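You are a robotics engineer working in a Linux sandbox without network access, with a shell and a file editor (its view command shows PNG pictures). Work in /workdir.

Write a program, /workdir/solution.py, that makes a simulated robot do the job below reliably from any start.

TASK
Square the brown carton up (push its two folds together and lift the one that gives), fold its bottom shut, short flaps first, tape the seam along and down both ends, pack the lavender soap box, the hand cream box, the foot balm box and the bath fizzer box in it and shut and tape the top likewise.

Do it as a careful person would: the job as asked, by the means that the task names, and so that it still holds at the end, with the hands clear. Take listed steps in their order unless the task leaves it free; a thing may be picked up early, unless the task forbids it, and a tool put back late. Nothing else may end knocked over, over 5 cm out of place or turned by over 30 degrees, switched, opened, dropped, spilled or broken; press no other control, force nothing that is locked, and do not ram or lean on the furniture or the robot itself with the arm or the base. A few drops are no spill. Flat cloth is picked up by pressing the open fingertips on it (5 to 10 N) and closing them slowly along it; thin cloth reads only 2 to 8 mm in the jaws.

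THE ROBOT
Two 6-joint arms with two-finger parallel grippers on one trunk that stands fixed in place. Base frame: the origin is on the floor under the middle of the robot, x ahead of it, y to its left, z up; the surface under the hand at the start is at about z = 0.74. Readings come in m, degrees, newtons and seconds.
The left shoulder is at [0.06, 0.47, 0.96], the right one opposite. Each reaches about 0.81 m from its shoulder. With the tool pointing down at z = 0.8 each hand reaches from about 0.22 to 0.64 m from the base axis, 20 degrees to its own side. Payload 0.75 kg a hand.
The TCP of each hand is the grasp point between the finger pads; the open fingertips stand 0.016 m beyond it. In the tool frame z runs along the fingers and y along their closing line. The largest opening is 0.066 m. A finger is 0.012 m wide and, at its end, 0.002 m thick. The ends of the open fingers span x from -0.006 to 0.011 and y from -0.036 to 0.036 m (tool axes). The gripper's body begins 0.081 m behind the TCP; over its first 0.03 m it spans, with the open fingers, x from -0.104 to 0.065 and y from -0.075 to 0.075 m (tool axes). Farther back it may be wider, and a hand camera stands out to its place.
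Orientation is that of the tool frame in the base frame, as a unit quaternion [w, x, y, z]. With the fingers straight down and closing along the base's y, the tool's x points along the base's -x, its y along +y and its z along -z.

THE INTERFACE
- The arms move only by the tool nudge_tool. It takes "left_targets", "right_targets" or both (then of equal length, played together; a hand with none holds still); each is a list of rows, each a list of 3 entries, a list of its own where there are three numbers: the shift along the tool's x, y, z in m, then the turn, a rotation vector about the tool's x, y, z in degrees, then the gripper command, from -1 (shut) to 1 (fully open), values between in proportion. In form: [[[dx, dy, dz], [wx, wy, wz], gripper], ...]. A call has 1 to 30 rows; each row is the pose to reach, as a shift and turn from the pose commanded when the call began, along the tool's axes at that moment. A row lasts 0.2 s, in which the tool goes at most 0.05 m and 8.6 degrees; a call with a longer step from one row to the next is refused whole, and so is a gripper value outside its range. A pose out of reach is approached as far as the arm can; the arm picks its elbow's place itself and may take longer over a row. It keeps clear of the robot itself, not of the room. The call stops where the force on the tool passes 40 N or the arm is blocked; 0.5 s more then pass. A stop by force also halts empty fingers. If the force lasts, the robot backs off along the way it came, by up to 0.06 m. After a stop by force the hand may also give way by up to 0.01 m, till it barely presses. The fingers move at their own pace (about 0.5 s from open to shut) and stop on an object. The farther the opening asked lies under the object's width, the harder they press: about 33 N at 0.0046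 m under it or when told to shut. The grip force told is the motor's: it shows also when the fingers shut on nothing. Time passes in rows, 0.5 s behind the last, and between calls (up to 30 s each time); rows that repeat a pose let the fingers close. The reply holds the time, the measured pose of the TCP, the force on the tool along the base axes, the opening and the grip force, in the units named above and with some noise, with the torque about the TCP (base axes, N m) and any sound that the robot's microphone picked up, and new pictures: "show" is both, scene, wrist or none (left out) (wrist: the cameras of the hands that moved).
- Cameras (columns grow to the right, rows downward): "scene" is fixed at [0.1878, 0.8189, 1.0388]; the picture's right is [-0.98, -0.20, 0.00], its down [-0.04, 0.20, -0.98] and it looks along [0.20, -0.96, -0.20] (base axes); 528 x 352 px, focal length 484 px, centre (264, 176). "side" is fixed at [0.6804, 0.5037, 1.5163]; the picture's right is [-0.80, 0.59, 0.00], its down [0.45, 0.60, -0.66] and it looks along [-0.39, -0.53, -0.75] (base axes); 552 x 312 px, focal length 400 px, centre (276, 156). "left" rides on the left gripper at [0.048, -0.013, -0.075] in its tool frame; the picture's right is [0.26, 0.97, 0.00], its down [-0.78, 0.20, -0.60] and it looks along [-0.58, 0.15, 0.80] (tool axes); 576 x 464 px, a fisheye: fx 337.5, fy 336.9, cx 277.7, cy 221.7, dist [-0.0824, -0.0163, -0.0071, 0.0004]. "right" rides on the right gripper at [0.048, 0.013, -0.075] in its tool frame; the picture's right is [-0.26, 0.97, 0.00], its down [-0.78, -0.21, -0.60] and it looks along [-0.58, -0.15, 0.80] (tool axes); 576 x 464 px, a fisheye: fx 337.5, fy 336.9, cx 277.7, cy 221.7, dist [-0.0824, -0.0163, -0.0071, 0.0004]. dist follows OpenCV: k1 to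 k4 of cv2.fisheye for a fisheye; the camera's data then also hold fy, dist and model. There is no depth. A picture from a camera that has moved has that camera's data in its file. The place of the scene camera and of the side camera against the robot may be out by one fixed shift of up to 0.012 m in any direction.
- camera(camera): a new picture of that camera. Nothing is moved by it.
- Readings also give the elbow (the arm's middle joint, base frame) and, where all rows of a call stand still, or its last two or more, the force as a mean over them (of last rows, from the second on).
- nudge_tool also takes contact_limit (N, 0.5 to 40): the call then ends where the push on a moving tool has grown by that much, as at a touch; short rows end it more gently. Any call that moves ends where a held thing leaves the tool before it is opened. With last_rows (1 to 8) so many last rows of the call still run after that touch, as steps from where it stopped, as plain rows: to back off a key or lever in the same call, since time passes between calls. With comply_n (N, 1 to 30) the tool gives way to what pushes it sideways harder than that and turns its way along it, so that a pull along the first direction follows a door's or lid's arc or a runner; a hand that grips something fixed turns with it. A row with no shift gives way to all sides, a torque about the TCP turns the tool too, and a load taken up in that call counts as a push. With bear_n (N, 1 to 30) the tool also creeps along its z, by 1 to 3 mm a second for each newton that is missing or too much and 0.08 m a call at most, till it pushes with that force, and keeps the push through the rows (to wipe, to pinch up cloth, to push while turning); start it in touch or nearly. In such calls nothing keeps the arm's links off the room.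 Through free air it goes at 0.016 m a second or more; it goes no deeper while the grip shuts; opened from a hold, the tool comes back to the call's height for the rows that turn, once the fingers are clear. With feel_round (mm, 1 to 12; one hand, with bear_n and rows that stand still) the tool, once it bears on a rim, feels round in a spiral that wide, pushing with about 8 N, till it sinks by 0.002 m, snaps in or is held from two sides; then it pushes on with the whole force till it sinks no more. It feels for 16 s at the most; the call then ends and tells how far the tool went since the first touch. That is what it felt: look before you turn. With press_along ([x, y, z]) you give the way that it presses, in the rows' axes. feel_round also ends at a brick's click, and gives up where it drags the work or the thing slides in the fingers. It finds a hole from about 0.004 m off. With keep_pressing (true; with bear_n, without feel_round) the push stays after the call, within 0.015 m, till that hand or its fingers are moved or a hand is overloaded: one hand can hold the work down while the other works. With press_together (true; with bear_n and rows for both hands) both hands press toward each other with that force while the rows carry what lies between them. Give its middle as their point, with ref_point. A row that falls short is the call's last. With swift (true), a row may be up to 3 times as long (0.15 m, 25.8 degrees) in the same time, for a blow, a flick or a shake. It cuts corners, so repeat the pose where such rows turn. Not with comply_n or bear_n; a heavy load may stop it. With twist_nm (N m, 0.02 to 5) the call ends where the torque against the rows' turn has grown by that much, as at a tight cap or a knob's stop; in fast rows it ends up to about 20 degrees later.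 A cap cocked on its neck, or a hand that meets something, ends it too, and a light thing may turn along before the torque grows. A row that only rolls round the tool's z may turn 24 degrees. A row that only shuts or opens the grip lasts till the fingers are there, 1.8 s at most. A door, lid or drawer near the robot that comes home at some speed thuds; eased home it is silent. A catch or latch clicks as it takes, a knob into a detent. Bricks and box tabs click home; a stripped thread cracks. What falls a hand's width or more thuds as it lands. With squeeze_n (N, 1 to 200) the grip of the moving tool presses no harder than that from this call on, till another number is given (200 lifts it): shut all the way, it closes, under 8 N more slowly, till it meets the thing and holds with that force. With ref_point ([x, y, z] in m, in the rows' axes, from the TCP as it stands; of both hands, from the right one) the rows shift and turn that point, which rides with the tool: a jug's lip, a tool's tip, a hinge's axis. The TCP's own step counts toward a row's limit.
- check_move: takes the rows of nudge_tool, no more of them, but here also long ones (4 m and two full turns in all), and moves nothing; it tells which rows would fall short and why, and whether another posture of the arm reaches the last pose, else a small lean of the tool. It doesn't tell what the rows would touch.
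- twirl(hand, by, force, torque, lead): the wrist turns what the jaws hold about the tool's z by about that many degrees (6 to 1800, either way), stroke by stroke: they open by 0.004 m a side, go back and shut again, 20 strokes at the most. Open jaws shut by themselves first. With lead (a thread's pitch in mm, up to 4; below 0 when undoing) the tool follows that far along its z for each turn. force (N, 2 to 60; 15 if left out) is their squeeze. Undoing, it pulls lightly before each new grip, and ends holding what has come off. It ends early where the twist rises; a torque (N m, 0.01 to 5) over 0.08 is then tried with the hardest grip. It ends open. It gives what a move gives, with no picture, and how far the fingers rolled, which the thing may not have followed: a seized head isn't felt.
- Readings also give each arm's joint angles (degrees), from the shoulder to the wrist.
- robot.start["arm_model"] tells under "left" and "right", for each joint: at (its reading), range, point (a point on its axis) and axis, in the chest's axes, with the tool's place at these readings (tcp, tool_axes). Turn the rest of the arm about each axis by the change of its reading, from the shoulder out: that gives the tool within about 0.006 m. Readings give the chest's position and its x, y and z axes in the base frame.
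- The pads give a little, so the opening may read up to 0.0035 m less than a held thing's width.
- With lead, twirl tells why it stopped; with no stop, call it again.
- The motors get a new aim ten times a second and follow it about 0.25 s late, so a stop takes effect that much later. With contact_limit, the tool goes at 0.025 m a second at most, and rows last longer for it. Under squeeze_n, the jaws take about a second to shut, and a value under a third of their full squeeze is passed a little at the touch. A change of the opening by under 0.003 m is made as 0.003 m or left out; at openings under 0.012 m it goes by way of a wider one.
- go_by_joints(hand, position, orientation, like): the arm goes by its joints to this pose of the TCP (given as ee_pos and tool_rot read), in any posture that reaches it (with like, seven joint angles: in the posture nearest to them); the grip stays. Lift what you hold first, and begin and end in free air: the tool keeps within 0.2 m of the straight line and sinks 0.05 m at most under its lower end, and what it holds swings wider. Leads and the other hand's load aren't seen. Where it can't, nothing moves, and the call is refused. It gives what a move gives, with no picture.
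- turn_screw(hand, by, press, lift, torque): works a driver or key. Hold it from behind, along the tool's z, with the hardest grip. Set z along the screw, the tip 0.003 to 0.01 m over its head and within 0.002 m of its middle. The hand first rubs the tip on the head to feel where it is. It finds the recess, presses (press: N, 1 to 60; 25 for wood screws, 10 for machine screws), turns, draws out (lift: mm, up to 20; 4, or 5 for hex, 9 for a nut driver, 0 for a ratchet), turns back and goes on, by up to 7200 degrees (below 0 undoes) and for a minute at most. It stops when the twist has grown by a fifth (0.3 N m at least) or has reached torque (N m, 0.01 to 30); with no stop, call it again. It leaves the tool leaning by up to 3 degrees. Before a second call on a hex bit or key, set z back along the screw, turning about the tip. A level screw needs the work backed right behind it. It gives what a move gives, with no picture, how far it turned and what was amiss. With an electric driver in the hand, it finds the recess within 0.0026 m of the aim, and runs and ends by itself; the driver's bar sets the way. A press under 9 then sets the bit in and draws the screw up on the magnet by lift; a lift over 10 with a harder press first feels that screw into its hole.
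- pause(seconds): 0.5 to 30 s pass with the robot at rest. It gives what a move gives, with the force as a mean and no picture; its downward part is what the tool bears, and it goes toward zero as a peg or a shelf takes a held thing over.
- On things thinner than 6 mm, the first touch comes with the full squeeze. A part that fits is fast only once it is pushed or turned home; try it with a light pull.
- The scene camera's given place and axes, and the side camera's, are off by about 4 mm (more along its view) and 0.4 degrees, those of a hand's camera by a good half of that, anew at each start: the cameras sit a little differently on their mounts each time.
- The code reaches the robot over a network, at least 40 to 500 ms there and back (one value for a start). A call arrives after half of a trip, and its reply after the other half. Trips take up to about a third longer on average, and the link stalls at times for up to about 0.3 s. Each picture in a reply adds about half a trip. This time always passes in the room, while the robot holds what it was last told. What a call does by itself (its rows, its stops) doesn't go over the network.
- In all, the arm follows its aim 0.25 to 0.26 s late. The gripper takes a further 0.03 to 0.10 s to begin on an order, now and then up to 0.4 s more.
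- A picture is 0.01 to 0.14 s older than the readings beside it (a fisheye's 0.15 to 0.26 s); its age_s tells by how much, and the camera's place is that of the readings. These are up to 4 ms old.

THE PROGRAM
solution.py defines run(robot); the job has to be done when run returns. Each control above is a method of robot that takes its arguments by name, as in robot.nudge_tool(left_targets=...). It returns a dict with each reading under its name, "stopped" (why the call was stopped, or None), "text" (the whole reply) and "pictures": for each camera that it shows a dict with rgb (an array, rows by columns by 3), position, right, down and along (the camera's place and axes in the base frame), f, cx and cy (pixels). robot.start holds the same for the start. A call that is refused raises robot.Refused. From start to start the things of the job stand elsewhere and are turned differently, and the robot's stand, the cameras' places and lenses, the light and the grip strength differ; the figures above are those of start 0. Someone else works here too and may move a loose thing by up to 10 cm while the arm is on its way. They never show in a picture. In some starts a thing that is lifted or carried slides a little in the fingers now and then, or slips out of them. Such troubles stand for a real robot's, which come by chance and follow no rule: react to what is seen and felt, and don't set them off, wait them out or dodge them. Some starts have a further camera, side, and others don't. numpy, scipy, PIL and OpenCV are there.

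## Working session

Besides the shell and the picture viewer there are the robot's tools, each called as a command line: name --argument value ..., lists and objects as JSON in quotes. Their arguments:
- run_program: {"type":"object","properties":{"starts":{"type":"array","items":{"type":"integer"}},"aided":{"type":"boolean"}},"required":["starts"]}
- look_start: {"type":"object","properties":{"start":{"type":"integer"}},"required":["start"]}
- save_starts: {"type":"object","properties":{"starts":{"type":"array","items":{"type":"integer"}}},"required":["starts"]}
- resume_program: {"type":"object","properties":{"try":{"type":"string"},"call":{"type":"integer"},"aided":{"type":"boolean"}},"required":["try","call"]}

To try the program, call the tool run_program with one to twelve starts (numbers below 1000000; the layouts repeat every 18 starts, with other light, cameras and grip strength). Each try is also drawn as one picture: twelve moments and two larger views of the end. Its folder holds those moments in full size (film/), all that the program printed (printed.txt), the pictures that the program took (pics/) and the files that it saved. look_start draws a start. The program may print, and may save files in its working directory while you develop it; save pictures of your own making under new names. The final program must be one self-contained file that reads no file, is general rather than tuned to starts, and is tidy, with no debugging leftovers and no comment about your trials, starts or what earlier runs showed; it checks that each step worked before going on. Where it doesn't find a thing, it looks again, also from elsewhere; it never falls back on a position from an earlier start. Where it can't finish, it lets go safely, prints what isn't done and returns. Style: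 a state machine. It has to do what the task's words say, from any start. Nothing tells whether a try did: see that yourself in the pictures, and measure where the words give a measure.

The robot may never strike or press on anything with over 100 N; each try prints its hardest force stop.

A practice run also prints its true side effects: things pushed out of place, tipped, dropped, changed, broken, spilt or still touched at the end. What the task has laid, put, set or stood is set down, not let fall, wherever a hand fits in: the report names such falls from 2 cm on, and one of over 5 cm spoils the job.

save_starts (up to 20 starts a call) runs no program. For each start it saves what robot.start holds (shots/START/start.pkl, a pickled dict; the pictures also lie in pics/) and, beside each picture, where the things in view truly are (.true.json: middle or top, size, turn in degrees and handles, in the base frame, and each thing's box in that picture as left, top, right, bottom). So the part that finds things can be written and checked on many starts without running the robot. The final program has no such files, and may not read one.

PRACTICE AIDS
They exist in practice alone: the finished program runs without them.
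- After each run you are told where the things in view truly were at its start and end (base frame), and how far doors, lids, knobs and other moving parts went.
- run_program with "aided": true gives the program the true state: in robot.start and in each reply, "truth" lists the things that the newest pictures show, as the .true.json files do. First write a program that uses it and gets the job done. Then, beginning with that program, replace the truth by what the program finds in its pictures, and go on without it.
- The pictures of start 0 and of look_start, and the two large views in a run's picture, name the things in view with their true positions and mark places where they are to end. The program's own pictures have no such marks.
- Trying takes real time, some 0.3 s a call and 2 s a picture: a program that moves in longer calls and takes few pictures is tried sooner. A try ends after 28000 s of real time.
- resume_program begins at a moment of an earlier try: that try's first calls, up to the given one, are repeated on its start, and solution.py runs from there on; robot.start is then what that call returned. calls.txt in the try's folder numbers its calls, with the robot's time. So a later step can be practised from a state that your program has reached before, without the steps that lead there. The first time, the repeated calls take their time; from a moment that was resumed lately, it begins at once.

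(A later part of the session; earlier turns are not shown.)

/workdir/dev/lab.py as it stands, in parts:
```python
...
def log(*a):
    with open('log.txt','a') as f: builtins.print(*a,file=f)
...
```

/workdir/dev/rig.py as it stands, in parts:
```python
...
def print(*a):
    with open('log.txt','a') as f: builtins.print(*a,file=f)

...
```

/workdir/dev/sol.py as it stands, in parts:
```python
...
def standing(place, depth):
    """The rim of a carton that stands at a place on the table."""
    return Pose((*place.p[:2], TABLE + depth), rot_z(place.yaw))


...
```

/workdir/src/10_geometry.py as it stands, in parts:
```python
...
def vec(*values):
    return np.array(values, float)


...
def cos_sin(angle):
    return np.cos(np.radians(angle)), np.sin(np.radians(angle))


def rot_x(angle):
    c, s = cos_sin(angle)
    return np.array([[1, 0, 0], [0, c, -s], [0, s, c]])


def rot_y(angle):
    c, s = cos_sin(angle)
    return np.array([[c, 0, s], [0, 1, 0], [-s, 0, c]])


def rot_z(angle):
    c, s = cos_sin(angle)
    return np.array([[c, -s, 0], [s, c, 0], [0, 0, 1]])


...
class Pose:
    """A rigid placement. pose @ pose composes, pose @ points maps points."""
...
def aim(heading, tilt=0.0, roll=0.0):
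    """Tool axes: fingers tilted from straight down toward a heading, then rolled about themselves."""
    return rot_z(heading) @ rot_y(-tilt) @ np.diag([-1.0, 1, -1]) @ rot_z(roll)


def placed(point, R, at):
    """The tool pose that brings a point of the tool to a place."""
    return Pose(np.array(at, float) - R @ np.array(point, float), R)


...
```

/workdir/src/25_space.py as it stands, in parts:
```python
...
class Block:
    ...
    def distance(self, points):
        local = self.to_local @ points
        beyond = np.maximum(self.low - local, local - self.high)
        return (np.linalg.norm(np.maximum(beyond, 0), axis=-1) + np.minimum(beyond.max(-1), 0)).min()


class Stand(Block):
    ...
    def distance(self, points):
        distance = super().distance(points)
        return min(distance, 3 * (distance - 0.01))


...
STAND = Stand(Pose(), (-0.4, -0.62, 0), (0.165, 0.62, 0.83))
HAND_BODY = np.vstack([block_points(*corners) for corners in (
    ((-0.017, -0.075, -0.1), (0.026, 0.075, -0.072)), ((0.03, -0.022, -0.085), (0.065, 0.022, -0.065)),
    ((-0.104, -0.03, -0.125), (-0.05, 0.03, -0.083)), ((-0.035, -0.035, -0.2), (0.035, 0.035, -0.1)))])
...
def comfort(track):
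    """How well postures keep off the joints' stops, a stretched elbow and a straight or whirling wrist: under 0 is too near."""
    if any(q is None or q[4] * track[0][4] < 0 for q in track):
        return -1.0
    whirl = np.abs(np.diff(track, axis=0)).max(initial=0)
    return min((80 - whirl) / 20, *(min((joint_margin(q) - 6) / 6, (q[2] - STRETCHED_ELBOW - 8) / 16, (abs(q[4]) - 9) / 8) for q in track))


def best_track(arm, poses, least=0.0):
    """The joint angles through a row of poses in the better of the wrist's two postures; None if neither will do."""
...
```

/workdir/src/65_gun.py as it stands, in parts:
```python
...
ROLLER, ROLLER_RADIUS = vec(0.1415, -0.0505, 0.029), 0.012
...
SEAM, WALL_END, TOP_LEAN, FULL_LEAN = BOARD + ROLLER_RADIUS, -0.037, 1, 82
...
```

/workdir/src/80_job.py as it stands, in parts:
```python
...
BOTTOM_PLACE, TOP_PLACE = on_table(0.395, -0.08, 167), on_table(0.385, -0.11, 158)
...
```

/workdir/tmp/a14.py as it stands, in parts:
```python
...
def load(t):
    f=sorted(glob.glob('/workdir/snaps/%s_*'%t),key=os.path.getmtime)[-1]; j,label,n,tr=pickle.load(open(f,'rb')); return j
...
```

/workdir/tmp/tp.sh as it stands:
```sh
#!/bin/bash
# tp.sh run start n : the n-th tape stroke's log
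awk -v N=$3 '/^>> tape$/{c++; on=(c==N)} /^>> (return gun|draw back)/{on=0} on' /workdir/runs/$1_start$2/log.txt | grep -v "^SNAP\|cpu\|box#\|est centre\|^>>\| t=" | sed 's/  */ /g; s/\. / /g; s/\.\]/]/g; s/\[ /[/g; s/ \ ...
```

```bash
cd /workdir && cat > tmp/tq.sh <<'E'
#!/bin/bash
# compact stroke log: run start n
W=200 bash /workdir/tmp/tp.sh $1 $2 $3 | sed 's/ G[0-9]* F \[[^]]*\]//; s/err //; s/rot //; s/TRUE /T/; s/ w / /; s/ th / /; s/< /</; s/\] \[/][/g' | cut -c1-110
E
for n in 1 2; do echo 089 24 $n; bash tmp/tq.sh 089 24 $n | awk '{print} /\[-9[0-9] -?[0-9]+ 22 /{exit}'; done; for n in 1 2; do echo 083 17 $n; bash tmp/tq.sh 083 17 $n | head -12; done
```

```text
089 24 1
#309 [-128 6 -52 8 0 0 0][1 3 -2] 21.7 T[-123 3 -58][-0 -1.3] 0.8
#311 [-104 6 -52 7 5 0 0][-5 5 0] 22.5 T[-115 -0 -60][0.3 4.8] 1.7
#313 [-104 6 -52 7 5 0 0][-5 2 0] 22.5 T[-114 1 -61][0.5 4.8] 1.7
#315 [-100 6 -40 7 5 0 0][-5 -1 4] 22.5 T[-115 5 -52][0.4 5.8] 1.7
#317 [-96 6 -52 5 5 0 0][-1 0 -2] 22.7 T[-114 1 -59][1.2 5.8] 2.3
#319 [-92 6 -40 5 5 0 0][-2 0 1] 23.0 T[-114 2 -50][0.7 7.1] 2.3
#321 [-88 6 -52 4 5 0 0][1 -1 -4] 23.0 T[-115 4 -57][0.7 7.4] 1.7
#323 [-88 6 -52 4 5 0 0][-1 0 -2] 23.2 T[-115 1 -59][1.1 8] 2.3
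#325 [-84 6 -40 4 5 0 0][1 1 5] 23.5 T[-115 1 -56][0.7 8.4] 2.4
#327 [-84 6 -40 4 5 0 0][0 -1 3] 23.5 T[-115 3 -53][0.8 8.5] 2.4
#329 [-128 -3 -52 8 0 0 0][3 -6 -5] 21.7 T[-131 -9 -58][3.1 -0.2] 4.0
#331 [-104 -3 -52 7 5 0 0][-1 0 -1] 22.0 T[-115 -14 -63][2.8 3.4] 4.1
#333 [-100 -3 -40 7 5 0 0][-2 0 2] 22.5 T[-117 -17 -54][3.7 5.4] 5.4
#335 [-96 -3 -52 5 5 0 0][-2 0 -2] 22.7 T[-116 -15 -62][2.7 6.1] 4.2
#337 [-92 -3 -40 5 5 0 0][-1 0 1] 23.0 T[-114 -18 -54][3.6 6.5] 5.4
#339 [-88 -3 -52 4 5 0 0][1 0 -6] 23.0 T[-116 -16 -59][3.3 7.4] 4.8
#341 [-88 -3 -52 4 5 0 0][0 2 -4] 23.0 T[-115 -15 -62][2.5 7.4] 4.2
#343 [-84 -3 -40 4 5 0 0][2 -1 6] 23.2 T[-116 -15 -60][2.6 8.1] 4.4
#345 [-84 -3 -40 4 5 0 0][1 -1 4] 23.2 T[-116 -14 -57][2.5 8.3] 4.4
#347 [-128 15 -52 8 0 0 0][6 -4 -5] 21.7 T[-136 3 -61][4.4 0.4] 5.3
#349 [-104 15 -52 7 5 0 0][-3 1 -1] 22.0 T[-117 -4 -66][4.5 4] 6.0
#351 [-100 15 -40 7 5 0 0][-3 1 -1] 22.2 T[-116 -4 -54][4.7 5.1] 6.6
#353 [-96 15 -52 5 5 0 0][-4 3 -3] 22.5 T[-115 -4 -64][4.2 5.9] 6.0
#355 [-92 15 -40 5 5 0 0][-3 2 -1] 23.0 T[-117 -4 -55][4.5 7.5] 6.7
#357 [-88 15 -52 4 5 0 0][1 1 -5] 23.0 T[-114 -3 -63][4.4 6.6] 6.0
#359 [-88 15 -52 4 5 0 0][0 1 0] 23.0 T[-115 -1 -67][4.2 7.1] 5.4
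#361 [-84 15 -40 4 5 0 0][2 -2 5] 23.0 T[-117 -2 -62][4.4 7.9] 6.2
#363 [-84 15 -40 4 5 0 0][1 -2 2] 23.0 T[-116 -1 -59][4.4 8] 6.2
#365 [-128 -12 -52 8 0 0 0][3 -3 -5] 21.7 T[-136 -24 -63][4 0.7] 5.4
#367 [-104 -12 -52 7 5 0 0][-5 3 -2] 22.0 T[-116 -30 -68][3.6 4.3] 5.5
#369 [-100 -12 -40 7 5 0 0][-7 2 0] 22.5 T[-117 -29 -59][3.4 6.3] 5.6
#371 [-96 -12 -52 5 5 0 0][-4 3 -4] 22.5 T[-117 -30 -67][3.6 6.4] 5.5
#373 [-96 -12 -52 5 5 0 0][-4 2 -3] 22.5 T[-117 -32 -68][4.3 6.4] 6.1
#375 [-92 -12 -40 5 5 0 0][-2 -1 5] 22.7 T[-117 -27 -63][3.9 6.9] 5.5
#377 [-92 -12 -40 5 5 0 0][-2 -1 2] 22.5 T[-116 -28 -60][4.4 6.8] 6.1
#379 [-88 -12 -52 4 5 0 0][1 -1 -6] 22.7 T[-115 -27 -65][4 6.6] 5.5
#381 [-88 -12 -52 4 5 0 0][-1 0 -3] 22.7 T[-115 -30 -67][4.6 7.1] 6.1
#383 [-84 -12 -40 4 5 0 0][2 0 5] 23.0 T[-118 -29 -65][4.3 8] 6.2
#385 [-84 -12 -40 4 5 0 0][2 -1 4] 23.0 T[-118 -27 -64][3.8 8.1] 5.6
#387 [-128 24 -52 8 0 0 0][2 -2 -5] 21.7 T[-137 2 -66][6 1] 7.2
#389 [-104 24 -52 7 5 0 0][-4 3 -2] 22.0 T[-116 -1 -70][5.4 3.9] 7.3
#391 [-100 24 -40 7 5 0 0][-6 3 -1] 22.2 T[-115 -0 -59][5.1 5.4] 7.4
#393 [-96 24 -52 5 5 0 0][-6 4 -5] 22.5 T[-117 0 -69][4.9 6.7] 6.7
#395 [-96 24 -52 5 5 0 0][-7 1 0] 22.5 T[-115 1 -73][5.1 6.6] 6.7
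#397 [-92 24 -40 5 5 0 0][-3 -1 4] 22.5 T[-114 4 -65][5.2 6.5] 6.7
#399 [-92 24 -40 5 5 0 0][-3 -1 1] 22.5 T[-114 2 -61][5.6 6.4] 7.3
#401 [-88 24 -52 4 5 0 0][0 -1 -5] 22.5 T[-115 4 -68][5.3 6.8] 6.7
#403 [-88 24 -52 4 5 0 0][-1 1 -1] 22.7 T[-115 4 -72][4.7 7.2] 6.1
#405 [-84 24 -40 4 5 0 0][2 0 5] 22.7 T[-116 3 -67][4.9 7.3] 6.8
#407 [-84 24 -40 4 5 0 0][1 -1 3] 22.7 T[-115 6 -64][4.8 7.5] 6.8
 TROUBLE no tape comes off the roll on the far end ['step', 'tape', 'lay']
089 24 2
#493 [-128 6 -52 8 0 0 0][1 1 -2] 21.7 T[-124 6 -61][-0.4 -0.7] 0.9
#495 [-104 6 -52 7 5 0 0][-2 5 -2] 22.7 T[-114 1 -62][-0.1 3.6] 1.8
#497 [-104 6 -52 7 5 0 0][-3 3 -1] 22.7 T[-116 2 -62][0.1 4.4] 1.8
#499 [-100 6 -40 7 5 0 0][-2 -2 2] 23.0 T[-115 4 -53][0.8 5.4] 2.5
#501 [-96 6 -52 5 5 0 0][-1 -1 0] 23.2 T[-114 6 -64][-0.2 5.6] 1.2
#503 [-92 6 -40 5 5 0 0][-1 -1 3] 23.8 T[-115 5 -55][0.3 7.1] 1.9
#505 [-88 6 -52 4 5 0 0][2 -2 -2] 23.8 T[-115 6 -62][0.1 7.2] 1.3
#507 [-84 6 -40 4 5 0 0][4 -4 4] 24.0 T[-116 8 -57][0.4 8] 1.9
#509 [-84 6 -40 4 5 0 0][3 -4 3] 24.0 T[-116 9 -56][-0.2 8.2] 1.3
#511 [-128 -3 -52 8 0 0 0][3 -2 -6] 21.7 T[-130 -5 -60][0.9 -0.1] 2.2
#513 [-104 -3 -52 7 5 0 0][1 2 -4] 22.5 T[-114 -5 -64][0.1 2.7] 1.7
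#515 [-100 -3 -40 7 5 0 0][-1 2 0] 23.0 T[-115 -7 -55][0.3 4.8] 2.5
#517 [-96 -3 -52 5 5 0 0][-1 2 -4] 23.2 T[-115 -8 -63][0.8 5.6] 2.4
#519 [-96 -3 -52 5 5 0 0][-4 2 -1] 23.5 T[-116 -7 -66][0.2 6.7] 1.9
#521 [-92 -3 -40 5 5 0 0][-2 1 3] 23.5 T[-116 -7 -59][0.7 7.3] 2.5
#523 [-88 -3 -52 4 5 0 0][1 1 -5] 23.8 T[-114 -7 -63][0.7 7.1] 2.5
#525 [-88 -3 -52 4 5 0 0][1 2 -3] 23.8 T[-115 -8 -65][0.7 7.3] 2.5
#527 [-84 -3 -40 4 5 0 0][3 -1 6] 24.0 T[-116 -4 -62][0.2 7.9] 2.0
#529 [-84 -3 -40 4 5 0 0][2 -2 4] 24.0 T[-116 -5 -60][0.3 8.2] 2.0
#531 [-128 15 -52 8 0 0 0][2 -1 -3] 21.7 T[-129 6 -66][2.9 -0.1] 4.0
#533 [-104 15 -52 7 5 0 0][0 2 -1] 22.5 T[-117 4 -69][2.4 3.5] 4.2
#535 [-100 15 -40 7 5 0 0][-4 0 4] 23.0 T[-116 5 -63][2.5 5.3] 4.2
#537 [-96 15 -52 5 5 0 0][-1 1 -2] 23.0 T[-114 4 -69][2.7 5] 4.2
#539 [-92 15 -40 5 5 0 0][-1 2 1] 23.5 T[-117 3 -60][2.4 7.2] 4.3
#541 [-88 15 -52 4 5 0 0][2 1 -4] 23.5 T[-114 5 -67][2.1 6.7] 3.6
#543 [-84 15 -40 4 5 0 0][2 -2 3] 24.0 T[-116 5 -64][2.5 7.8] 4.4
#545 [-128 -12 -52 8 0 0 0][1 -3 -4] 21.7 T[-130 -18 -68][2 0] 3.4
#547 [-104 -12 -52 7 5 0 0][-1 3 -1] 22.5 T[-115 -21 -72][1.2 3.1] 3.0
#549 [-100 -12 -40 7 5 0 0][-4 0 1] 23.0 T[-116 -21 -63][1.7 5] 3.8
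#551 [-96 -12 -52 5 5 0 0][-1 2 -3] 23.2 T[-116 -20 -71][1.4 5.6] 3.1
#553 [-92 -12 -40 5 5 0 0][-2 0 4] 23.8 T[-116 -19 -66][1.5 7] 3.2
#555 [-88 -12 -52 4 5 0 0][1 2 -5] 23.8 T[-114 -20 -69][1.3 6.6] 3.1
#557 [-88 -12 -52 4 5 0 0][1 2 -3] 23.8 T[-117 -21 -71][1.5 7.6] 3.2
#559 [-84 -12 -40 4 5 0 0][3 -3 6] 24.0 T[-116 -20 -69][1.7 7.4] 3.3
#561 [-84 -12 -40 4 5 0 0][2 -3 5] 24.0 T[-117 -19 -68][1.6 7.8] 3.3
#563 [-84 -12 -40 4 5 0 0][2 -1 0] 24.0 T[-116 -20 -64][1.3 7.5] 3.4
#565 [-128 24 -52 8 0 0 0][2 2 -7] 21.7 T[-131 0 -68][4.9 -0.1] 6.6
#567 [-104 24 -52 7 5 0 0][0 4 -5] 22.5 T[-116 -0 -72][4.6 2.8] 6.9
#569 [-104 24 -52 7 5 0 0][-2 3 -3] 22.5 T[-116 0 -74][4.7 3.2] 6.8
#571 [-100 24 -40 7 5 0 0][-3 0 4] 22.7 T[-116 3 -68][4.8 5] 7.0
#573 [-100 24 -40 7 5 0 0][-4 -1 0] 23.0 T[-116 4 -64][4.9 4.9] 6.9
#575 [-96 24 -52 5 5 0 0][0 -3 -4] 23.0 T[-116 6 -73][4.7 5.1] 6.3
#577 [-92 24 -40 5 5 0 0][2 -2 -3] 23.0 T[-116 7 -62][4.1 5.6] 6.3
#579 [-88 24 -52 4 5 0 0][4 -3 -6] 23.2 T[-114 6 -71][4.6 5.6] 6.3
#581 [-88 24 -52 4 5 0 0][-2 3 -1] 24.0 T[-115 3 -76][3.8 7] 5.7
#583 [-84 24 -40 4 5 0 0][1 1 4] 24.0 T[-116 5 -69][3.6 7.5] 5.8
 TROUBLE no tape comes off the roll on the far end ['step', 'tape', 'lay']
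083 17 1
#331 [-128 -50 8 0 0][0 3 -3] 21.8 T[-126 -11 -44][-0 -0.3] -0.2
#333 [-106 -50 8 5 0][-7 6 -1] 22.1 T[-116 -15 -48][0.1 5.5] 0.8 <rip>
#335 [-100 -50 7 5 0][-3 6 -1] 22.4 T[-116 -16 -47][0.6 6] 1.4
#337 [-100 -50 7 5 0][-5 -1 -1] 22.4 T[-117 -14 -49][2 6.8] 2.1
#339 [-100 -12 11 5 0][-4 -3 3] 22.4 T[-117 -13 -13][2.2 6.7] 3.4
#341 [-100 -12 11 5 0][-4 -1 1] 22.4 T[-116 -15 -11][2.1 6.6] 3.4
#343 [-94 28 -3 0 0][6 -5 -7] 21.8 T[-105 -10 33][2.7 2.1] 2.7
#345 [-94 28 -3 0 0][4 -3 -3] 21.8 T[-104 -13 28][2.9 2.4] 2.7
#347 [-94 28 -3 0 0][-1 0 1] 21.8 T[-98 -17 25][2.7 2.3] 2.5
#349 [-87 16 -3 2 -6][-3 1 -1] 21.8 T[-90 -14 15][1.9 2.3] 1.4 <rip>
#351 [-69 16 -3 1 -8][-1 -2 0] 21.8 T[-74 -10 14][1.6 2.4] 0.8 <rip>
#353 [-40 16 -3 1 -8][-1 0 1] 21.8 T[-43 -9 14][0.9 2.1] 0.7 <rip>
083 17 2
#475 [-128 -50 8 0 0][0 2 -2] 21.8 T[-125 -9 -43][-0 -0.4] -0.2
#477 [-106 -50 8 5 0][-6 5 -2] 22.4 T[-115 -13 -46][0.3 5.1] 0.8
#479 [-100 -50 7 5 0][-5 4 -2] 22.4 T[-116 -14 -46][0.6 6.6] 0.9
#481 [-94 -50 6 5 0][-3 4 -2] 23.1 T[-116 -13 -46][0.6 7.7] 1.1
#483 [-88 -50 6 5 0][2 4 -2] 23.1 T[-116 -12 -46][0.3 8.1] 1.1
#485 [-82 -50 5 5 0][7 3 -3] 23.1 T[-116 -13 -45][0.8 8.3] 1.8
#487 [-76 -50 4 5 0][11 3 -4] 23.4 T[-117 -13 -44][0.9 9.4] 1.9
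#489 [-70 -50 3 5 0][13 3 -4] 24.1 T[-118 -11 -43][0.3 10.4] 1.4
#491 [-70 -50 3 5 0][12 2 -4] 24.1 T[-120 -11 -44][0.3 11.4] 1.5
#493 [-70 -12 7 5 0][6 -3 3] 24.4 T[-114 -5 -11][-0 11.3] 1.4 <rip>
#495 [-70 -12 7 5 0][6 -2 3] 24.4 T[-116 -8 -10][0.7 12] 2.1
#497 [-70 -12 7 5 0][5 2 -3] 24.4 T[-115 -11 -4][0.3 11.9] 2.1
```

```bash
cd /workdir && for n in 2 3 4 5; do echo 090 17 $n; bash tmp/tq.sh 090 17 $n | awk '/\[-9[0-9] -?[0-9]+ 22 /{exit} {print}' | awk '/rip/ && !d {print prev; print; d=1} {prev=$0; n++} END{print n" moves; last: "prev}'; done;  for n in 2 3 4 5 6 7 8; do echo 090 24 $n; bash tmp/tq.sh 090 24 $n | awk '/\[-9[0-9] -?[0-9]+ 22 /{exit} {print}' | awk '/rip/ && !d {print prev; print; d=1} {prev=$0; n++} END{print n" moves; last: "prev}'; done
```

```text
090 17 2
#521 [-93 3 -16 16 5 0 0][1 0 -1] 22.4 T[-115 3 -8][-0.2 6.5] 1.6
#523 [-88 3 -28 16 5 0 0][6 2 -4] 22.4 T[-115 0 -17][0.2 6.4] 1.7 <rip>
14 moves; last: #533 [-83 3 -11 18 5 0 0][0 -3 6] 23.8 T[-115 2 -7][1 9.8] 2.3
090 17 3
#780 [-85 3 -16 16 5 0 0][1 0 6] 23.1 T[-115 3 -14][-0.2 8.9] 1.5
#782 [-85 3 -16 16 5 0 0][1 -1 1] 23.1 T[-115 3 -9][-0.2 9.1] 1.5 <rip>
13 moves; last: #786 [-80 3 -11 18 5 0 0][5 1 -2] 23.1 T[-115 4 1][-0.6 9.4] 1.3 <rip>
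090 17 4
#1209 [-96 3 -28 16 5 0 0][1 0 0] 23.1 T[-114 -1 -27][1.3 5.4] 2.2
#1211 [-93 3 -16 16 5 0 0][-1 -1 4] 23.1 T[-113 -3 -17][2.2 6.5] 3.6 <rip>
7 moves; last: #1213 [-88 3 -11 18 5 0 0][3 0 3] 23.4 T[-114 -3 -11][2 7] 3.7 <rip>
090 17 5
#1343 [-88 3 -28 16 5 0 0][10 -4 -4] 22.1 T[-114 -4 -16][3.6 5.2] 4.0
#1345 [-88 3 -28 16 5 0 0][1 0 1] 22.8 T[-115 -7 -20][3.3 7.9] 3.8 <rip>
10 moves; last: #1347 [-83 3 -11 18 5 0 0][3 2 2] 23.4 T[-114 -10 -2][3.5 8.8] 5.2 <rip>
090 24 2
41 moves; last:  TROUBLE no tape comes off the roll on the far end ['step', 'tape', 'climb', 'lay']
090 24 3
37 moves; last:  TROUBLE no tape comes off the roll on the far end ['step', 'tape', 'climb', 'lay']
090 24 4
#786 [-88 3 -28 16 5 0 0][8 -2 -4] 23.0 T[-113 -10 -25][1.4 5.4] 2.3
#788 [-85 3 -16 16 5 0 0][6 -4 1] 23.5 T[-117 -5 -16][0.6 7.8] 2.0 <rip>
16 moves; last: #802 [-73 3 -4 18 5 0 0][3 -5 8] 24.5 T[-115 -1 -6][-0.7 11.1] 0.6
090 24 5
#1178 [-96 3 -28 16 5 0 0][0 1 -1] 23.0 T[-114 -3 -29][1.3 5.3] 3.4
#1180 [-93 3 -16 16 5 0 0][-2 0 4] 23.5 T[-115 -2 -21][1.2 6.4] 3.9 <rip>
11 moves; last: #1186 [-81 3 -4 18 5 0 0][10 -1 -1] 23.5 T[-114 -4 -3][2.3 6.5] 6.2 <rip>
090 24 6
#1373 [-96 3 -28 16 5 0 0][1 2 -3] 23.0 T[-114 -5 -28][1.7 4.9] 3.9
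#1375 [-93 3 -16 16 5 0 0][-1 0 4] 23.5 T[-114 -5 -22][2.2 6.6] 5.1 <rip>
9 moves; last: #1377 [-88 3 -11 18 5 0 0][2 0 2] 23.5 T[-114 -6 -14][2.5 6.8] 5.9 <rip>
090 24 7
#1520 [-88 3 -28 16 5 0 0][2 2 -4] 23.0 T[-113 -10 -25][3.1 7.1] 4.5
#1522 [-85 3 -16 16 5 0 0][2 2 1] 23.2 T[-115 -9 -17][2.9 8.3] 5.2 <rip>
14 moves; last: #1532 [-73 3 -4 18 5 0 0][5 -4 4] 24.3 T[-114 1 -3][1.6 10.1] 4.5 <rip>
090 24 8
#1662 [-96 3 -28 16 5 0 0][3 0 -2] 22.5 T[-113 -2 -29][0.9 3.8] 2.7
#1664 [-93 3 -16 16 5 0 0][2 -3 3] 23.2 T[-116 -3 -21][1.9 5.9] 4.2 <rip>
7 moves; last: #1666 [-88 3 -11 18 5 0 0][5 -2 2] 23.2 T[-114 -4 -14][2.1 5.9] 4.9 <rip>
```

```bash
cd /workdir && nw(){ echo "== $1 $2 $3"; bash tmp/tq.sh $1 $2 $3 | awk '/\[94 -?[0-9]+ (16|1[0-9]) 82 0 -5/{on=1} on' | head -$4; }; nw 090 17 2 9; nw 090 17 3 11; nw 090 17 4 9;  nw 090 17 5 11; nw 090 24 4 14; nw 090 24 5 10; nw 090 24 6 10; nw 090 24 7 10; nw 090 24 8 10; nw 090 19 1 22
```

```text
== 090 17 2
#563 [94 -10 16 82 0 -5 0][-1 -3 3] 21.8 T[96 9 13][-2.6 1.1] -0.5
#565 [104 -11 12 82 0 -3 0][-5 0 5] 21.8 T[110 4 5][-2.3 1.4] 0.8
#567 [111 -11 12 82 0 -3 0][-2 -3 10] 21.8 T[118 11 -12][-3.2 -1.8] -0.5
#569 [122 -12 -8 82 0 0 0][0 0 2] 21.8 T[123 5 -25][-3 -2.2] -3.0
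#571 [113 -12 -10 82 -5 0 0][3 -3 3] 22.4 T[117 9 -42][-3.2 -6.7] -4.7
#573 [113 -12 -23 82 -5 0 7][-2 1 6] 23.1 T[117 16 -44][-5.1 -8.6] -5.5 <rip>
#575 [113 -12 -37 82 -5 0 10][-1 -1 6] 23.4 T[121 37 -55][-10.6 -9.9] -11.3
#577 [124 -12 -37 82 0 0 10][-2 0 1] 23.4 T[131 35 -49][-10.7 -10.5] -9.9
#579 [122 -12 -8 82 0 0 10][-2 1 4] 23.4 T[129 36 -21][-10.9 -10.2] -10.5
== 090 17 3
#822 [94 -10 16 82 0 -5 0][-1 -2 1] 21.8 T[99 6 11][-1.6 -0] 0.9
#824 [104 -11 12 82 0 -3 0][-3 0 3] 21.8 T[110 2 8][-1.2 1.1] 2.0
#826 [111 -11 12 82 0 -3 0][0 -2 6] 21.8 T[115 6 2][-1.7 0.2] 1.5
#828 [122 -12 -8 82 0 0 0][1 1 0] 21.8 T[125 1 -25][-1.5 -3.8] 0.3
#830 [113 -12 -10 82 -5 0 0][3 -3 -1] 22.1 T[117 9 -36][-2.4 -6.6] -2.2
#832 [113 -12 -23 82 -5 0 7][-2 1 4] 22.4 T[117 11 -38][-3.5 -7.4] -2.2 <rip>
#834 [113 -12 -37 82 -5 0 7][1 -1 2] 23.1 T[120 42 -54][-11.8 -9.7] -11.0 <rip>
#836 [115 -14 -37 54 -3 0 10][2 -1 4] 23.1 T[120 39 -46][-11.6 -9.6] -9.2
#838 [117 -14 -37 45 -3 0 10][5 -2 2] 23.1 T[121 39 -44][-11.7 -10.1] -8.7 <snap>
== 090 17 4
#1241 [94 -10 16 82 0 -5 0][0 1 2] 21.8 T[93 -2 11][-1.9 0.3] 0.7
#1243 [104 -11 12 80 0 -3 0][4 0 -2] 21.8 T[97 -4 12][-1.2 1] 1.9
#1245 [111 -11 12 80 0 -3 0][-2 1 4] 21.8 T[111 -6 6][-1.1 0.9] 2.5
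#1247 [122 -12 -8 76 0 0 0][-2 4 2] 21.8 T[119 -9 -18][-1 -0.6] 3.2
#1249 [113 -12 -10 75 -5 0 0][6 -3 6] 23.8 T[117 5 -53][-3.1 -9.6] -0.9 <snap, rip>
 TROUBLE the tape has broken on the near end ['step', 'tape_end', 'descend', 'expect_whole', 'expect']
== 090 17 5
#1373 [94 -10 16 82 0 -5 0][2 -3 4] 21.8 T[94 -0 13][-1 0.9] 1.1
#1375 [104 -11 12 80 0 -3 0][6 -4 -1] 21.8 T[98 1 13][-1.5 2.1] 1.1
#1377 [111 -11 12 80 0 -3 0][-1 -2 6] 21.8 T[112 -2 4][-1.1 1.7] 1.7
#1379 [122 -12 -8 75 0 0 0][0 1 4] 21.8 T[128 -3 -33][-1.6 -4.7] 2.2
#1381 [122 -12 -8 75 0 0 0][1 -1 2] 21.8 T[125 -1 -30][-1.9 -4.3] 1.7
#1383 [113 -12 -10 75 -5 0 0][5 -4 2] 22.1 T[116 5 -38][-2.5 -6.2] -0.4
#1385 [113 -12 -23 72 -5 0 2][5 -4 2] 22.4 T[118 15 -51][-5.1 -7.6] -3.0
#1387 [113 -12 -37 69 -5 0 6][1 -1 3] 22.8 T[118 26 -55][-8.9 -8.5] -6.2
#1389 [124 -12 -37 69 0 0 8][0 0 0] 22.8 T[127 26 -48][-8.8 -8.3] -4.4
#1391 [122 -12 -8 75 0 0 8][1 0 3] 22.8 T[123 27 -22][-9 -8.1] -5.2
#1393 [108 -12 -10 75 -5 0 8][-2 -1 5] 23.8 T[120 33 -34][-10.9 -11.3] -8.0
== 090 24 4
#832 [94 -10 16 82 0 -5 0][2 -4 2] 21.7 T[84 -0 12][-1.5 0.8] 1.0 <rip>
#834 [104 -11 12 82 0 -3 0][5 -5 -4] 21.7 T[90 -3 12][-0.7 0.9] 1.6
#836 [111 -11 12 82 0 -3 0][5 -4 -4] 21.7 T[97 -5 12][-0.2 1.1] 2.2
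#838 [118 -11 12 82 0 -3 0][1 -4 -2] 21.7 T[107 -5 12][-0.5 1.5] 2.3
#840 [125 -11 12 82 0 -3 0][1 -4 8] 21.7 T[119 -3 -12][-0.9 -2.4] 1.6
#842 [122 -12 -8 82 0 0 0][0 -1 1] 21.7 T[124 -5 -25][-1.2 -2.2] -1.7
#844 [113 -12 -10 82 -5 0 0][7 -8 3] 23.0 T[117 3 -52][-1.7 -9.1] -4.4
#846 [113 -12 -23 82 -5 0 9][1 -1 6] 24.0 T[116 5 -53][-2.4 -11.5] -3.7
#848 [113 -12 -37 82 -5 0 12][-2 -1 5] 24.0 T[116 8 -55][-3.2 -11.2] -3.8
#850 [124 -12 -37 82 0 0 12][-1 0 1] 24.0 T[126 7 -52][-3.3 -11.8] -3.2
#852 [122 -12 -8 82 0 0 12][-2 0 3] 24.0 T[125 7 -26][-3.2 -11.9] -3.3
#854 [108 -12 -10 82 -5 0 12][-7 1 2] 24.0 T[117 10 -26][-4.1 -12.1] -4.5 <rip>
#856 [108 -12 -23 82 -5 0 12][-6 2 0] 24.3 T[118 10 -40][-4.4 -12.5] -4.5 <rip>
#858 [108 -12 -37 82 -5 0 13][-6 1 2] 24.5 T[117 11 -55][-4.3 -13.1] -4.4
== 090 24 5
#1224 [94 -10 16 82 0 -5 0][2 -4 0] 21.7 T[87 3 14][-2.2 0.4] -0.2
#1226 [104 -11 12 81 0 -3 0][5 -3 -4] 22.0 T[94 3 12][-2.4 0.3] -0.4
#1228 [111 -11 12 81 0 -3 0][6 -3 -3] 22.0 T[101 2 12][-2.4 0.4] -0.4
#1230 [118 -11 12 81 0 -3 0][-2 -3 5] 21.7 T[116 0 -1][-1.8 -1] 0.6
#1232 [122 -12 -8 76 0 0 0][-1 1 -1] 21.7 T[123 -4 -18][-2 -1.9] 2.3
#1234 [113 -12 -10 76 -5 0 0][8 -3 1] 23.8 T[118 12 -43][-5.8 -8.4] -3.4 <rip>
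#1236 [113 -12 -23 73 -5 0 11][1 0 7] 25.3 T[117 22 -47][-7.4 -13.1] -3.9
#1238 [113 -12 -37 70 -5 0 16][-4 2 3] 25.5 T[117 24 -46][-7.6 -14] -3.4
#1240 [124 -12 -37 70 0 0 16][5 1 -1] 25.7 T[118 24 -40][-7.5 -13.8] -3.1
#1242 [122 -12 -8 76 0 0 16][2 1 2] 25.5 T[119 26 -15][-7.6 -14.1] -3.4
== 090 24 6
#1403 [94 -10 16 82 0 -5 0][0 -4 1] 21.7 T[88 4 11][-1.5 -0.2] 1.5
#1405 [104 -11 12 81 0 -3 0][6 -5 -4] 21.7 T[93 4 13][-1.6 0.3] 1.5
#1407 [111 -11 12 81 0 -3 0][5 -3 -4] 21.7 T[99 3 14][-1.9 0.8] 1.5
#1409 [118 -11 12 81 0 -3 0][-2 -3 6] 21.7 T[116 2 -4][-1.4 -1.5] 2.3
#1411 [122 -12 -8 76 0 0 0][1 0 1] 21.7 T[120 -2 -18][-1.2 -1.2] 5.3
#1413 [113 -12 -10 76 -5 0 0][6 -4 1] 23.5 T[117 10 -42][-3.7 -7.7] 1.2
#1415 [113 -12 -23 73 -5 0 10][2 -1 5] 25.0 T[117 17 -49][-4.2 -13.1] 1.6 <snap, rip>
 TROUBLE the tape has broken on the near end ['step', 'tape_end', 'descend', 'expect_whole', 'expect']
== 090 24 7
#1562 [94 -10 16 82 0 -5 0][0 0 2] 21.7 T[91 8 11][-4.3 0.1] -1.9
#1564 [104 -11 12 80 0 -3 0][4 0 -3] 21.7 T[96 6 13][-4 0.9] -1.1
#1566 [111 -11 12 80 0 -3 0][0 1 -1] 21.7 T[108 5 10][-3.8 0.8] -0.5
#1568 [118 -11 12 80 0 -3 0][-2 -1 10] 22.0 T[120 7 -16][-3.7 -3.3] -1.1
#1570 [122 -12 -8 76 0 0 0][0 3 3] 22.0 T[127 3 -29][-4 -3.6] 1.9
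#1572 [113 -12 -10 76 -5 0 0][9 -1 4] 22.7 T[117 10 -49][-4.9 -8.8] -1.0
#1574 [113 -12 -23 73 -5 0 8][2 1 7] 23.5 T[116 13 -50][-5 -10.5] -0.2 <snap, rip, snap, rip>
 TROUBLE the tape has broken on the near end ['step', 'tape_end', 'descend', 'expect_whole', 'expect']
== 090 24 8
#1702 [94 -10 16 82 0 -5 0][2 -3 0] 21.7 T[87 15 12][-5.4 -0.1] -2.8
#1704 [104 -11 12 81 0 -3 0][4 -4 -3] 21.7 T[94 13 12][-5.2 0.1] -2.6
#1706 [111 -11 12 81 0 -3 0][6 -3 -3] 21.7 T[100 14 11][-5.6 0.1] -2.8
#1708 [118 -11 12 81 0 -3 0][0 -2 3] 21.7 T[113 12 4][-5.2 -0.1] -2.0
#1710 [122 -12 -8 76 0 0 0][-1 1 0] 21.7 T[119 10 -16][-5.5 -0.9] -1.2
#1712 [113 -12 -10 76 -5 0 0][8 -2 2] 24.0 T[119 23 -49][-8.9 -9.7] -6.3
#1714 [113 -12 -23 73 -5 0 12][2 0 4] 26.0 T[118 34 -50][-10.2 -15.6] -6.8
#1716 [113 -12 -37 70 -5 0 18][-6 3 4] 26.2 T[117 34 -49][-10.1 -16.6] -6.0
#1718 [124 -12 -37 70 0 0 18][2 2 -2] 26.2 T[119 36 -40][-10.1 -16.6] -5.2
#1720 [122 -12 -8 76 0 0 18][2 0 3] 26.2 T[117 38 -14][-10.2 -16.5] -6.1
== 090 19 1
#325 [94 -10 16 82 0 -5 0][2 -3 4] 21.6 T[87 -9 12][1 0.6] 1.8
#327 [104 -11 12 82 0 -3 0][5 -1 -4] 21.6 T[93 -11 12][0.7 0.6] 1.3
#329 [111 -11 12 82 0 -3 0][-2 1 -1] 21.6 T[107 -14 10][0.7 0.7] 1.8
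#331 [118 -11 12 82 0 -3 0][1 0 2] 21.6 T[111 -14 6][1 0.8] 1.8
#333 [125 -11 12 82 0 -3 0][2 -1 6] 21.6 T[117 -14 3][1.2 0.7] 1.8
#335 [122 -12 -8 82 0 0 0][1 3 -4] 21.6 T[120 -18 -8][1 0.7] 1.1
#337 [113 -12 -10 82 -5 0 0][-3 5 -4] 21.6 T[117 -17 -10][0.4 0.7] 0.6
#339 [113 -12 -23 82 -5 0 0][-3 4 -4] 21.6 T[116 -18 -23][0.8 0.4] 1.2
#341 [113 -12 -37 82 -5 0 0][-4 5 -4] 21.6 T[116 -20 -37][1.1 0.4] 1.8
#343 [124 -12 -37 82 0 0 0][0 4 -3] 21.6 T[125 -17 -38][0.3 0.5] 1.2
#345 [122 -12 -8 82 0 0 0][0 3 -3] 21.6 T[122 -17 -8][0.7 0.9] 1.2
#347 [108 -12 -10 82 -5 0 0][-8 5 -2] 21.6 T[116 -20 -12][1.1 0.6] 1.6
#349 [108 -12 -23 82 -5 0 0][-8 7 -4] 21.6 T[117 -21 -24][0.8 0.2] 1.6
#351 [108 -12 -37 82 -5 0 0][-8 6 -3] 21.6 T[116 -21 -38][0.8 0.4] 1.6
#353 [124 -21 -37 82 0 0 0][-1 4 -4] 21.6 T[125 -28 -38][0.5 0.4] 0.9
#355 [122 -21 -8 82 0 0 0][-1 3 -3] 21.6 T[124 -28 -11][0.8 -0.1] 0.9
#357 [104 -21 -10 82 -5 0 0][-11 6 -1] 21.6 T[117 -29 -14][0.7 0.1] 1.5
#359 [104 -21 -23 82 -5 0 0][-11 8 -5] 21.6 T[116 -31 -24][0.6 -0] 1.6
#361 [104 -21 -37 82 -5 0 0][-11 9 -4] 21.6 T[116 -30 -38][0.3 0.1] 1.5
#363 [124 -3 -37 82 0 0 0][2 4 -1] 21.6 T[124 -10 -40][0.8 0.6] 1.5
#365 [122 -3 -8 82 0 0 0][0 2 -2] 21.6 T[123 -8 -11][0.8 0.3] 0.9
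#367 [104 -3 -10 82 -5 0 0][-10 7 -1] 21.6 T[116 -11 -12][0.3 0.7] 0.9 <rip>
```

```bash
cd /workdir && grep -n "STAND\b\|HAND_BODY\|FINGERTIP =" src/25_space.py src/10_geometry.py src/20_motion.py | head; sed -n 1,48p src/25_space.py; cat dev/g1.py | head -70
```

```text
src/25_space.py:37:STAND = Stand(Pose(), (-0.4, -0.62, 0), (0.165, 0.62, 0.83))
src/25_space.py:38:HAND_BODY = np.vstack([block_points(*corners) for corners in (
src/25_space.py:48:    return np.vstack([finger, HAND_BODY])
src/20_motion.py:8:FINGERTIP = vec(0.004, 0, 0.016)


# --------------------------------------------------------------- free space

def block_points(low, high, spacing=0.025):
    """Points on the faces of a block."""
    axes = [np.linspace(a, b, 2 + int((b - a) / spacing)) for a, b in zip(low, high)]
    points = np.stack(np.meshgrid(*axes), -1).reshape(-1, 3)
    return points[np.any((points == low) | (points == high), axis=1)]


def corners_of(low, high):
    return np.array(list(product(*zip(low, high))), float)


class Block:
    """An obstacle: a block between two corners in a frame."""

    def __init__(self, frame, low, high):
        self.to_local, self.low, self.high = frame.inv(), np.array(low, float), np.array(high, float)

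    def distance(self, points):
        local = self.to_local @ points
        beyond = np.maximum(self.low - local, local - self.high)
        return (np.linalg.norm(np.maximum(beyond, 0), axis=-1) + np.minimum(beyond.max(-1), 0)).min()


class Stand(Block):
    """The robot's own stand, from which its controller keeps the hands a centimetre away."""

    def distance(self, points):
        distance = super().distance(points)
        return min(distance, 3 * (distance - 0.01))


TABLE_TOP = Block(Pose(), (-1, -2, 0), (2, 2, TABLE))
STAND = Stand(Pose(), (-0.4, -0.62, 0), (0.165, 0.62, 0.83))
HAND_BODY = np.vstack([block_points(*corners) for corners in (
    ((-0.017, -0.075, -0.1), (0.026, 0.075, -0.072)), ((0.03, -0.022, -0.085), (0.065, 0.022, -0.065)),
    ((-0.104, -0.03, -0.125), (-0.05, 0.03, -0.083)), ((-0.035, -0.035, -0.2), (0.035, 0.035, -0.1)))])


def hand_points(opening):
    """Points on a hand with its fingers this far apart, in the tool frame."""
    finger = [(x, side * (opening / 2 + y), z)
              for t in np.linspace(0, 1, 4) for x in (-0.002 - 0.023 * t, 0.010 + 0.022 * t)
              for y in (0, 0.002 + 0.022 * t) for z in [0.016 - 0.066 * t] for side in (-1, 1)]
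    return np.vstack([finger, HAND_BODY])
"""run the real states with logging; settings in dev/cfg.py"""
from lab import *
import cfg, traceback
J=None
def wrap_method(cls,name,after):
    f=getattr(cls,name)
    def g(*a,**k):
        r=f(*a,**k); after(r,*a,**k); return r
    setattr(cls,name,g)
def draw(view,parts,name):
    im=np.ascontiguousarray(view.rgb).copy()
    for p in outline(view,parts)[1]: cv2.circle(im,(int(p[0]),int(p[1])),1,(255,0,0),-1)
    Image.fromarray(im).save(name)
def fitted(r,c,views,*a,**k):
    n=J.robot.n
    log('   fit#%d'%n,r[0].rim.p,'yaw %.1f skew %.1f'%(r[0].rim.yaw,r[0].skew),np.round(r[0].angles),'share %.2f n %d'%r[1:],'moved',np.round(1e3*(r[0].rim.p-c.rim.p)[:2]))
    if not os.path.exists('fit_%03d.pkl'%n): pickle.dump((c,views,J.robot.truth),open('fit_%03d.pkl'%n,'wb'))
    for v in views: draw(v,r[0].parts(),'f_%03d_%s.png'%(n,v.hand))
def packed(job):
    t=job.robot.truth; U=cfg.true_rim(job)
    for n in BOXES:
        if n not in job.boxes and n in t: log('   ',n,'in carton',np.round(1e3*(U.inv()@np.array(t[n]['centre'])-(0,0,FLOOR))),'yaw %.0f'%wrap(t[n]['yaw']-U.yaw),'tilt',t[n].get('tilt'))
def things(job,tag):
    tap=job.robot; cams=[c for c in ('side','scene') if c in CAMS]
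    pic(job,'scene',tag); t=tap.truth; fr=tap.fresh
    if job.carton is None and job.flat is not None:
        F=true_flat(job); log('   flat true',F.p,'%.1f'%F.yaw,'est-true',np.round((job.flat.p-F.p)*1e3),'%.1f'%(job.flat.yaw-F.yaw))
    elif job.carton is not None:
        try: truth_box(job,off=(0,0,0),cams=cams)
        except Exception as e: log('   no truth box',e)
        c=job.carton; log('   est centre',c.rim@vec(0,0,-.0505),'yaw %.1f skew %.1f'%(c.rim.yaw,c.skew),np.round(c.angles))
    if tag=='set_box' and not job.boxes: packed(job)
    if tag in ('take_stock','clear_tray','return_tray','spread_flaps','look_again'):
        g=t['grey gift tray']; log('   tray true',g['centre'],g['yaw'],'est-true',np.round((job.tray.p-g['centre'])*1e3))
        for n,p in job.boxes.items(): log('   ',n,t[n]['centre'],t[n]['yaw'],np.round((p.p-t[n]['centre'])[:2]*1e3),'%.0f'%(wrap(4*(p.yaw-t[n]['yaw']))/4))
def run(robot):
    global J,CAMS
    J,label=begin(robot); J.robot.verbose=cfg.VERBOSE
    CAMS=getattr(J,'cams',None) or list(robot.start['pictures']); J.cams=CAMS
    wrap_method(Carton,'search',fitted)
    def init(s,*a):
        Exception.__init__(s,*a); log('   TROUBLE',*a,[f.name for f in traceback.extract_stack() if 'sol.py' in f.filename][-5:]); st(J)
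    Trouble.__init__=init
    if hasattr(cfg,'hook'): cfg.hook(J,globals())
    state=getattr(cfg,'FROM',None) or label or 'survey'; first=True
    try:
        while state and (first or state not in cfg.UNTIL):
            if not first: snap(J,state)
            first=False; t0=time.process_time(); was=state
            state=J.step(state); log('   cpu %.1f'%(time.process_time()-t0))
            if was not in ('survey','fetch_gun','tape','pick_box') or state=='draw_back':
                try: things(J,was)
                except Exception as e: log('   things failed',repr(e))
        if state: snap(J,state)
    except Exception: log(traceback.format_exc())
```

```bash
cd /workdir
cp src/65_gun.py tmp/65_gun_090.py; cp src/80_job.py tmp/80_job_090.py
cat > tmp/k1.py <<'E'
import sys; sys.dont_write_bytecode=True; sys.path.insert(0,'/workdir/tmp')
from a14 import *
j=load('395.8'); arm=j.right
def grasp(x,h): return placed(FINGERTIP, aim(0), (x, -0.018, h))
def hold(x,h):
    pivot = vec(0.003, 0, 0.008); return grasp(x,h) @ Pose(pivot, rot_y(-32 - 600 * h)) @ Pose(-pivot)
def hand(rim,x,y,z,lean,bank,H):
    upright, skew = np.array([[1.0, 0, 0], [0, 0, 1], [0, -1, 0]]), 1 + 1.7 * max(cos_sin(lean)[1], 0)
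    return rim @ placed(ROLLER, rot_x(bank)@upright @ rot_z(90 + lean) @ rot_y(skew), (x, y, z)) @ H
for name,rim in (('bottom',standing(BOTTOM_PLACE,ON_FLAPS)),('top',standing(TOP_PLACE,ON_BOTTOM))):
  for gx,h in ((-.058,.005),(-.046,.013)):
    H=hold(gx,h)
    up=[hand(rim,*s,0,H) for s in [(-0.15, 0, -0.02, 9), (-0.095, 0, -0.036, 11),(-.1,0,-.006,22)] + [(x, 0, SEAM, TOP_LEAN) for x in (-0.09, 0, 0.09)]]
    t=best_track(arm,up); print(name,gx,'upright',t and round(comfort(t),2), t and np.round(t)[:,4])
    for bank in (0,15,25):
        for z in (-.01,-.037):
            L=next(l for l in range(95,40,-1) if STAND.distance(hand(rim,.115,0,z,l,bank,H)@HAND_BODY)>.015)
            for l in sorted({min(L,82),L}):
                q=best_track(arm,[hand(rim,.094,0,.015,min(L,82),0,H),hand(rim,.113,0,z,l,bank,H)],-1)
                print('   bank',bank,'z',z,'lean',l,q and round(comfort(q),2),q and np.round(q[-1]))
E
python3 tmp/k1.py; grep -n "LIMITS\b.*=\|^def comfort" -A6 src/10_geometry.py src/25_space.py | head -40
```

```text
bottom -0.058 upright 2.6 [54. 43. 34. 61. 51. 41.]
   bank 0 z -0.01 lean 82 3.73 [109.  19. 127.  70. -72.  65.]
   bank 0 z -0.01 lean 92 3.06 [110.  29. 125.  67. -81.  65.]
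   bank 0 z -0.037 lean 82 3.49 [109.  24. 127.  69. -74.  69.]
   bank 0 z -0.037 lean 86 3.29 [110.  28. 126.  68. -77.  69.]
   bank 15 z -0.01 lean 82 3.05 [107.  15. 121.  83. -59.  43.]
   bank 15 z -0.01 lean 95 3.3 [110.  25. 124.  74. -69.  48.]
   bank 15 z -0.037 lean 82 3.32 [107.  19. 121.  80. -60.  48.]
   bank 15 z -0.037 lean 90 3.42 [109.  26. 123.  75. -66.  51.]
   bank 25 z -0.01 lean 82 2.18 [105.  15. 115.  95. -55.  25.]
   bank 25 z -0.01 lean 95 2.59 [109.  21. 122.  82. -61.  33.]
   bank 25 z -0.037 lean 82 2.46 [105.  19. 116.  91. -54.  31.]
   bank 25 z -0.037 lean 92 2.76 [108.  24. 121.  82. -60.  37.]
bottom -0.046 upright 2.58 [55. 45. 35. 63. 53. 45.]
   bank 0 z -0.01 lean 82 3.73 [109.  20. 126.  75. -74.  63.]
   bank 0 z -0.01 lean 92 2.74 [110.  30. 124.  72. -83.  64.]
   bank 0 z -0.037 lean 82 3.5 [109.  24. 126.  74. -75.  68.]
   bank 0 z -0.037 lean 86 3.29 [110.  28. 125.  73. -79.  68.]
   bank 15 z -0.01 lean 82 3.04 [107.  16. 120.  87. -63.  41.]
   bank 15 z -0.01 lean 95 3.32 [110.  25. 123.  77. -72.  46.]
   bank 15 z -0.037 lean 82 3.3 [107.  20. 121.  84. -64.  46.]
   bank 15 z -0.037 lean 90 3.41 [109.  26. 122.  79. -69.  49.]
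   bank 25 z -0.01 lean 82 2.2 [105.  16. 114.  97. -59.  24.]
   bank 25 z -0.01 lean 95 2.61 [109.  22. 121.  85. -65.  32.]
   bank 25 z -0.037 lean 82 2.47 [105.  19. 116.  94. -59.  29.]
   bank 25 z -0.037 lean 93 2.8 [108.  25. 121.  84. -64.  36.]
top -0.058 upright 1.19 [39. 29. 18. 45. 35. 24.]
   bank 0 z -0.01 lean 76 3.73 [108.  29. 118.  78. -74.  70.]
   bank 0 z -0.037 lean 69 3.51 [106.  27. 120.  78. -69.  75.]
   bank 15 z -0.01 lean 81 3.1 [106.  30. 112.  87. -65.  49.]
   bank 15 z -0.037 lean 74 3.24 [104.  29. 112.  89. -61.  52.]
   bank 25 z -0.01 lean 82 2.34 [105.  29. 108.  96. -60.  34.]
   bank 25 z -0.01 lean 83 2.36 [105.  30. 108.  95. -61.  34.]
   bank 25 z -0.037 lean 76 2.43 [103.  30. 106.  98. -57.  36.]
top -0.046 upright 1.17 [39. 29. 18. 47. 37. 27.]
   bank 0 z -0.01 lean 76 3.73 [108.  30. 117.  83. -76.  68.]
   bank 0 z -0.037 lean 69 3.52 [106.  27. 120.  83. -71.  73.]
   bank 15 z -0.01 lean 81 3.08 [107.  30. 111.  91. -69.  47.]
   bank 15 z -0.037 lean 74 3.22 [104.  29. 111.  93. -64.  50.]
   bank 25 z -0.01 lean 82 2.33 [105.  30. 107.  99. -64.  32.]
   bank 25 z -0.01 lean 83 2.35 [105.  30. 107.  99. -65.  32.]
   bank 25 z -0.037 lean 76 2.42 [ 103.   30.  105.  -78.   61. -146.]
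src/25_space.py:114:def comfort(track):
src/25_space.py-115-    """How well postures keep off the joints' stops, a stretched elbow and a straight or whirling wrist: under 0 is too near."""
src/25_space.py-116-    if any(q is None or q[4] * track[0][4] < 0 for q in track):
src/25_space.py-117-        return -1.0
src/25_space.py-118-    whirl = np.abs(np.diff(track, axis=0)).max(initial=0)
src/25_space.py-119-    return min((80 - whirl) / 20, *(min((joint_margin(q) - 6) / 6, (q[2] - STRETCHED_ELBOW - 8) / 16, (abs(q[4]) - 9) / 8) for q in track))
src/25_space.py-120-
```

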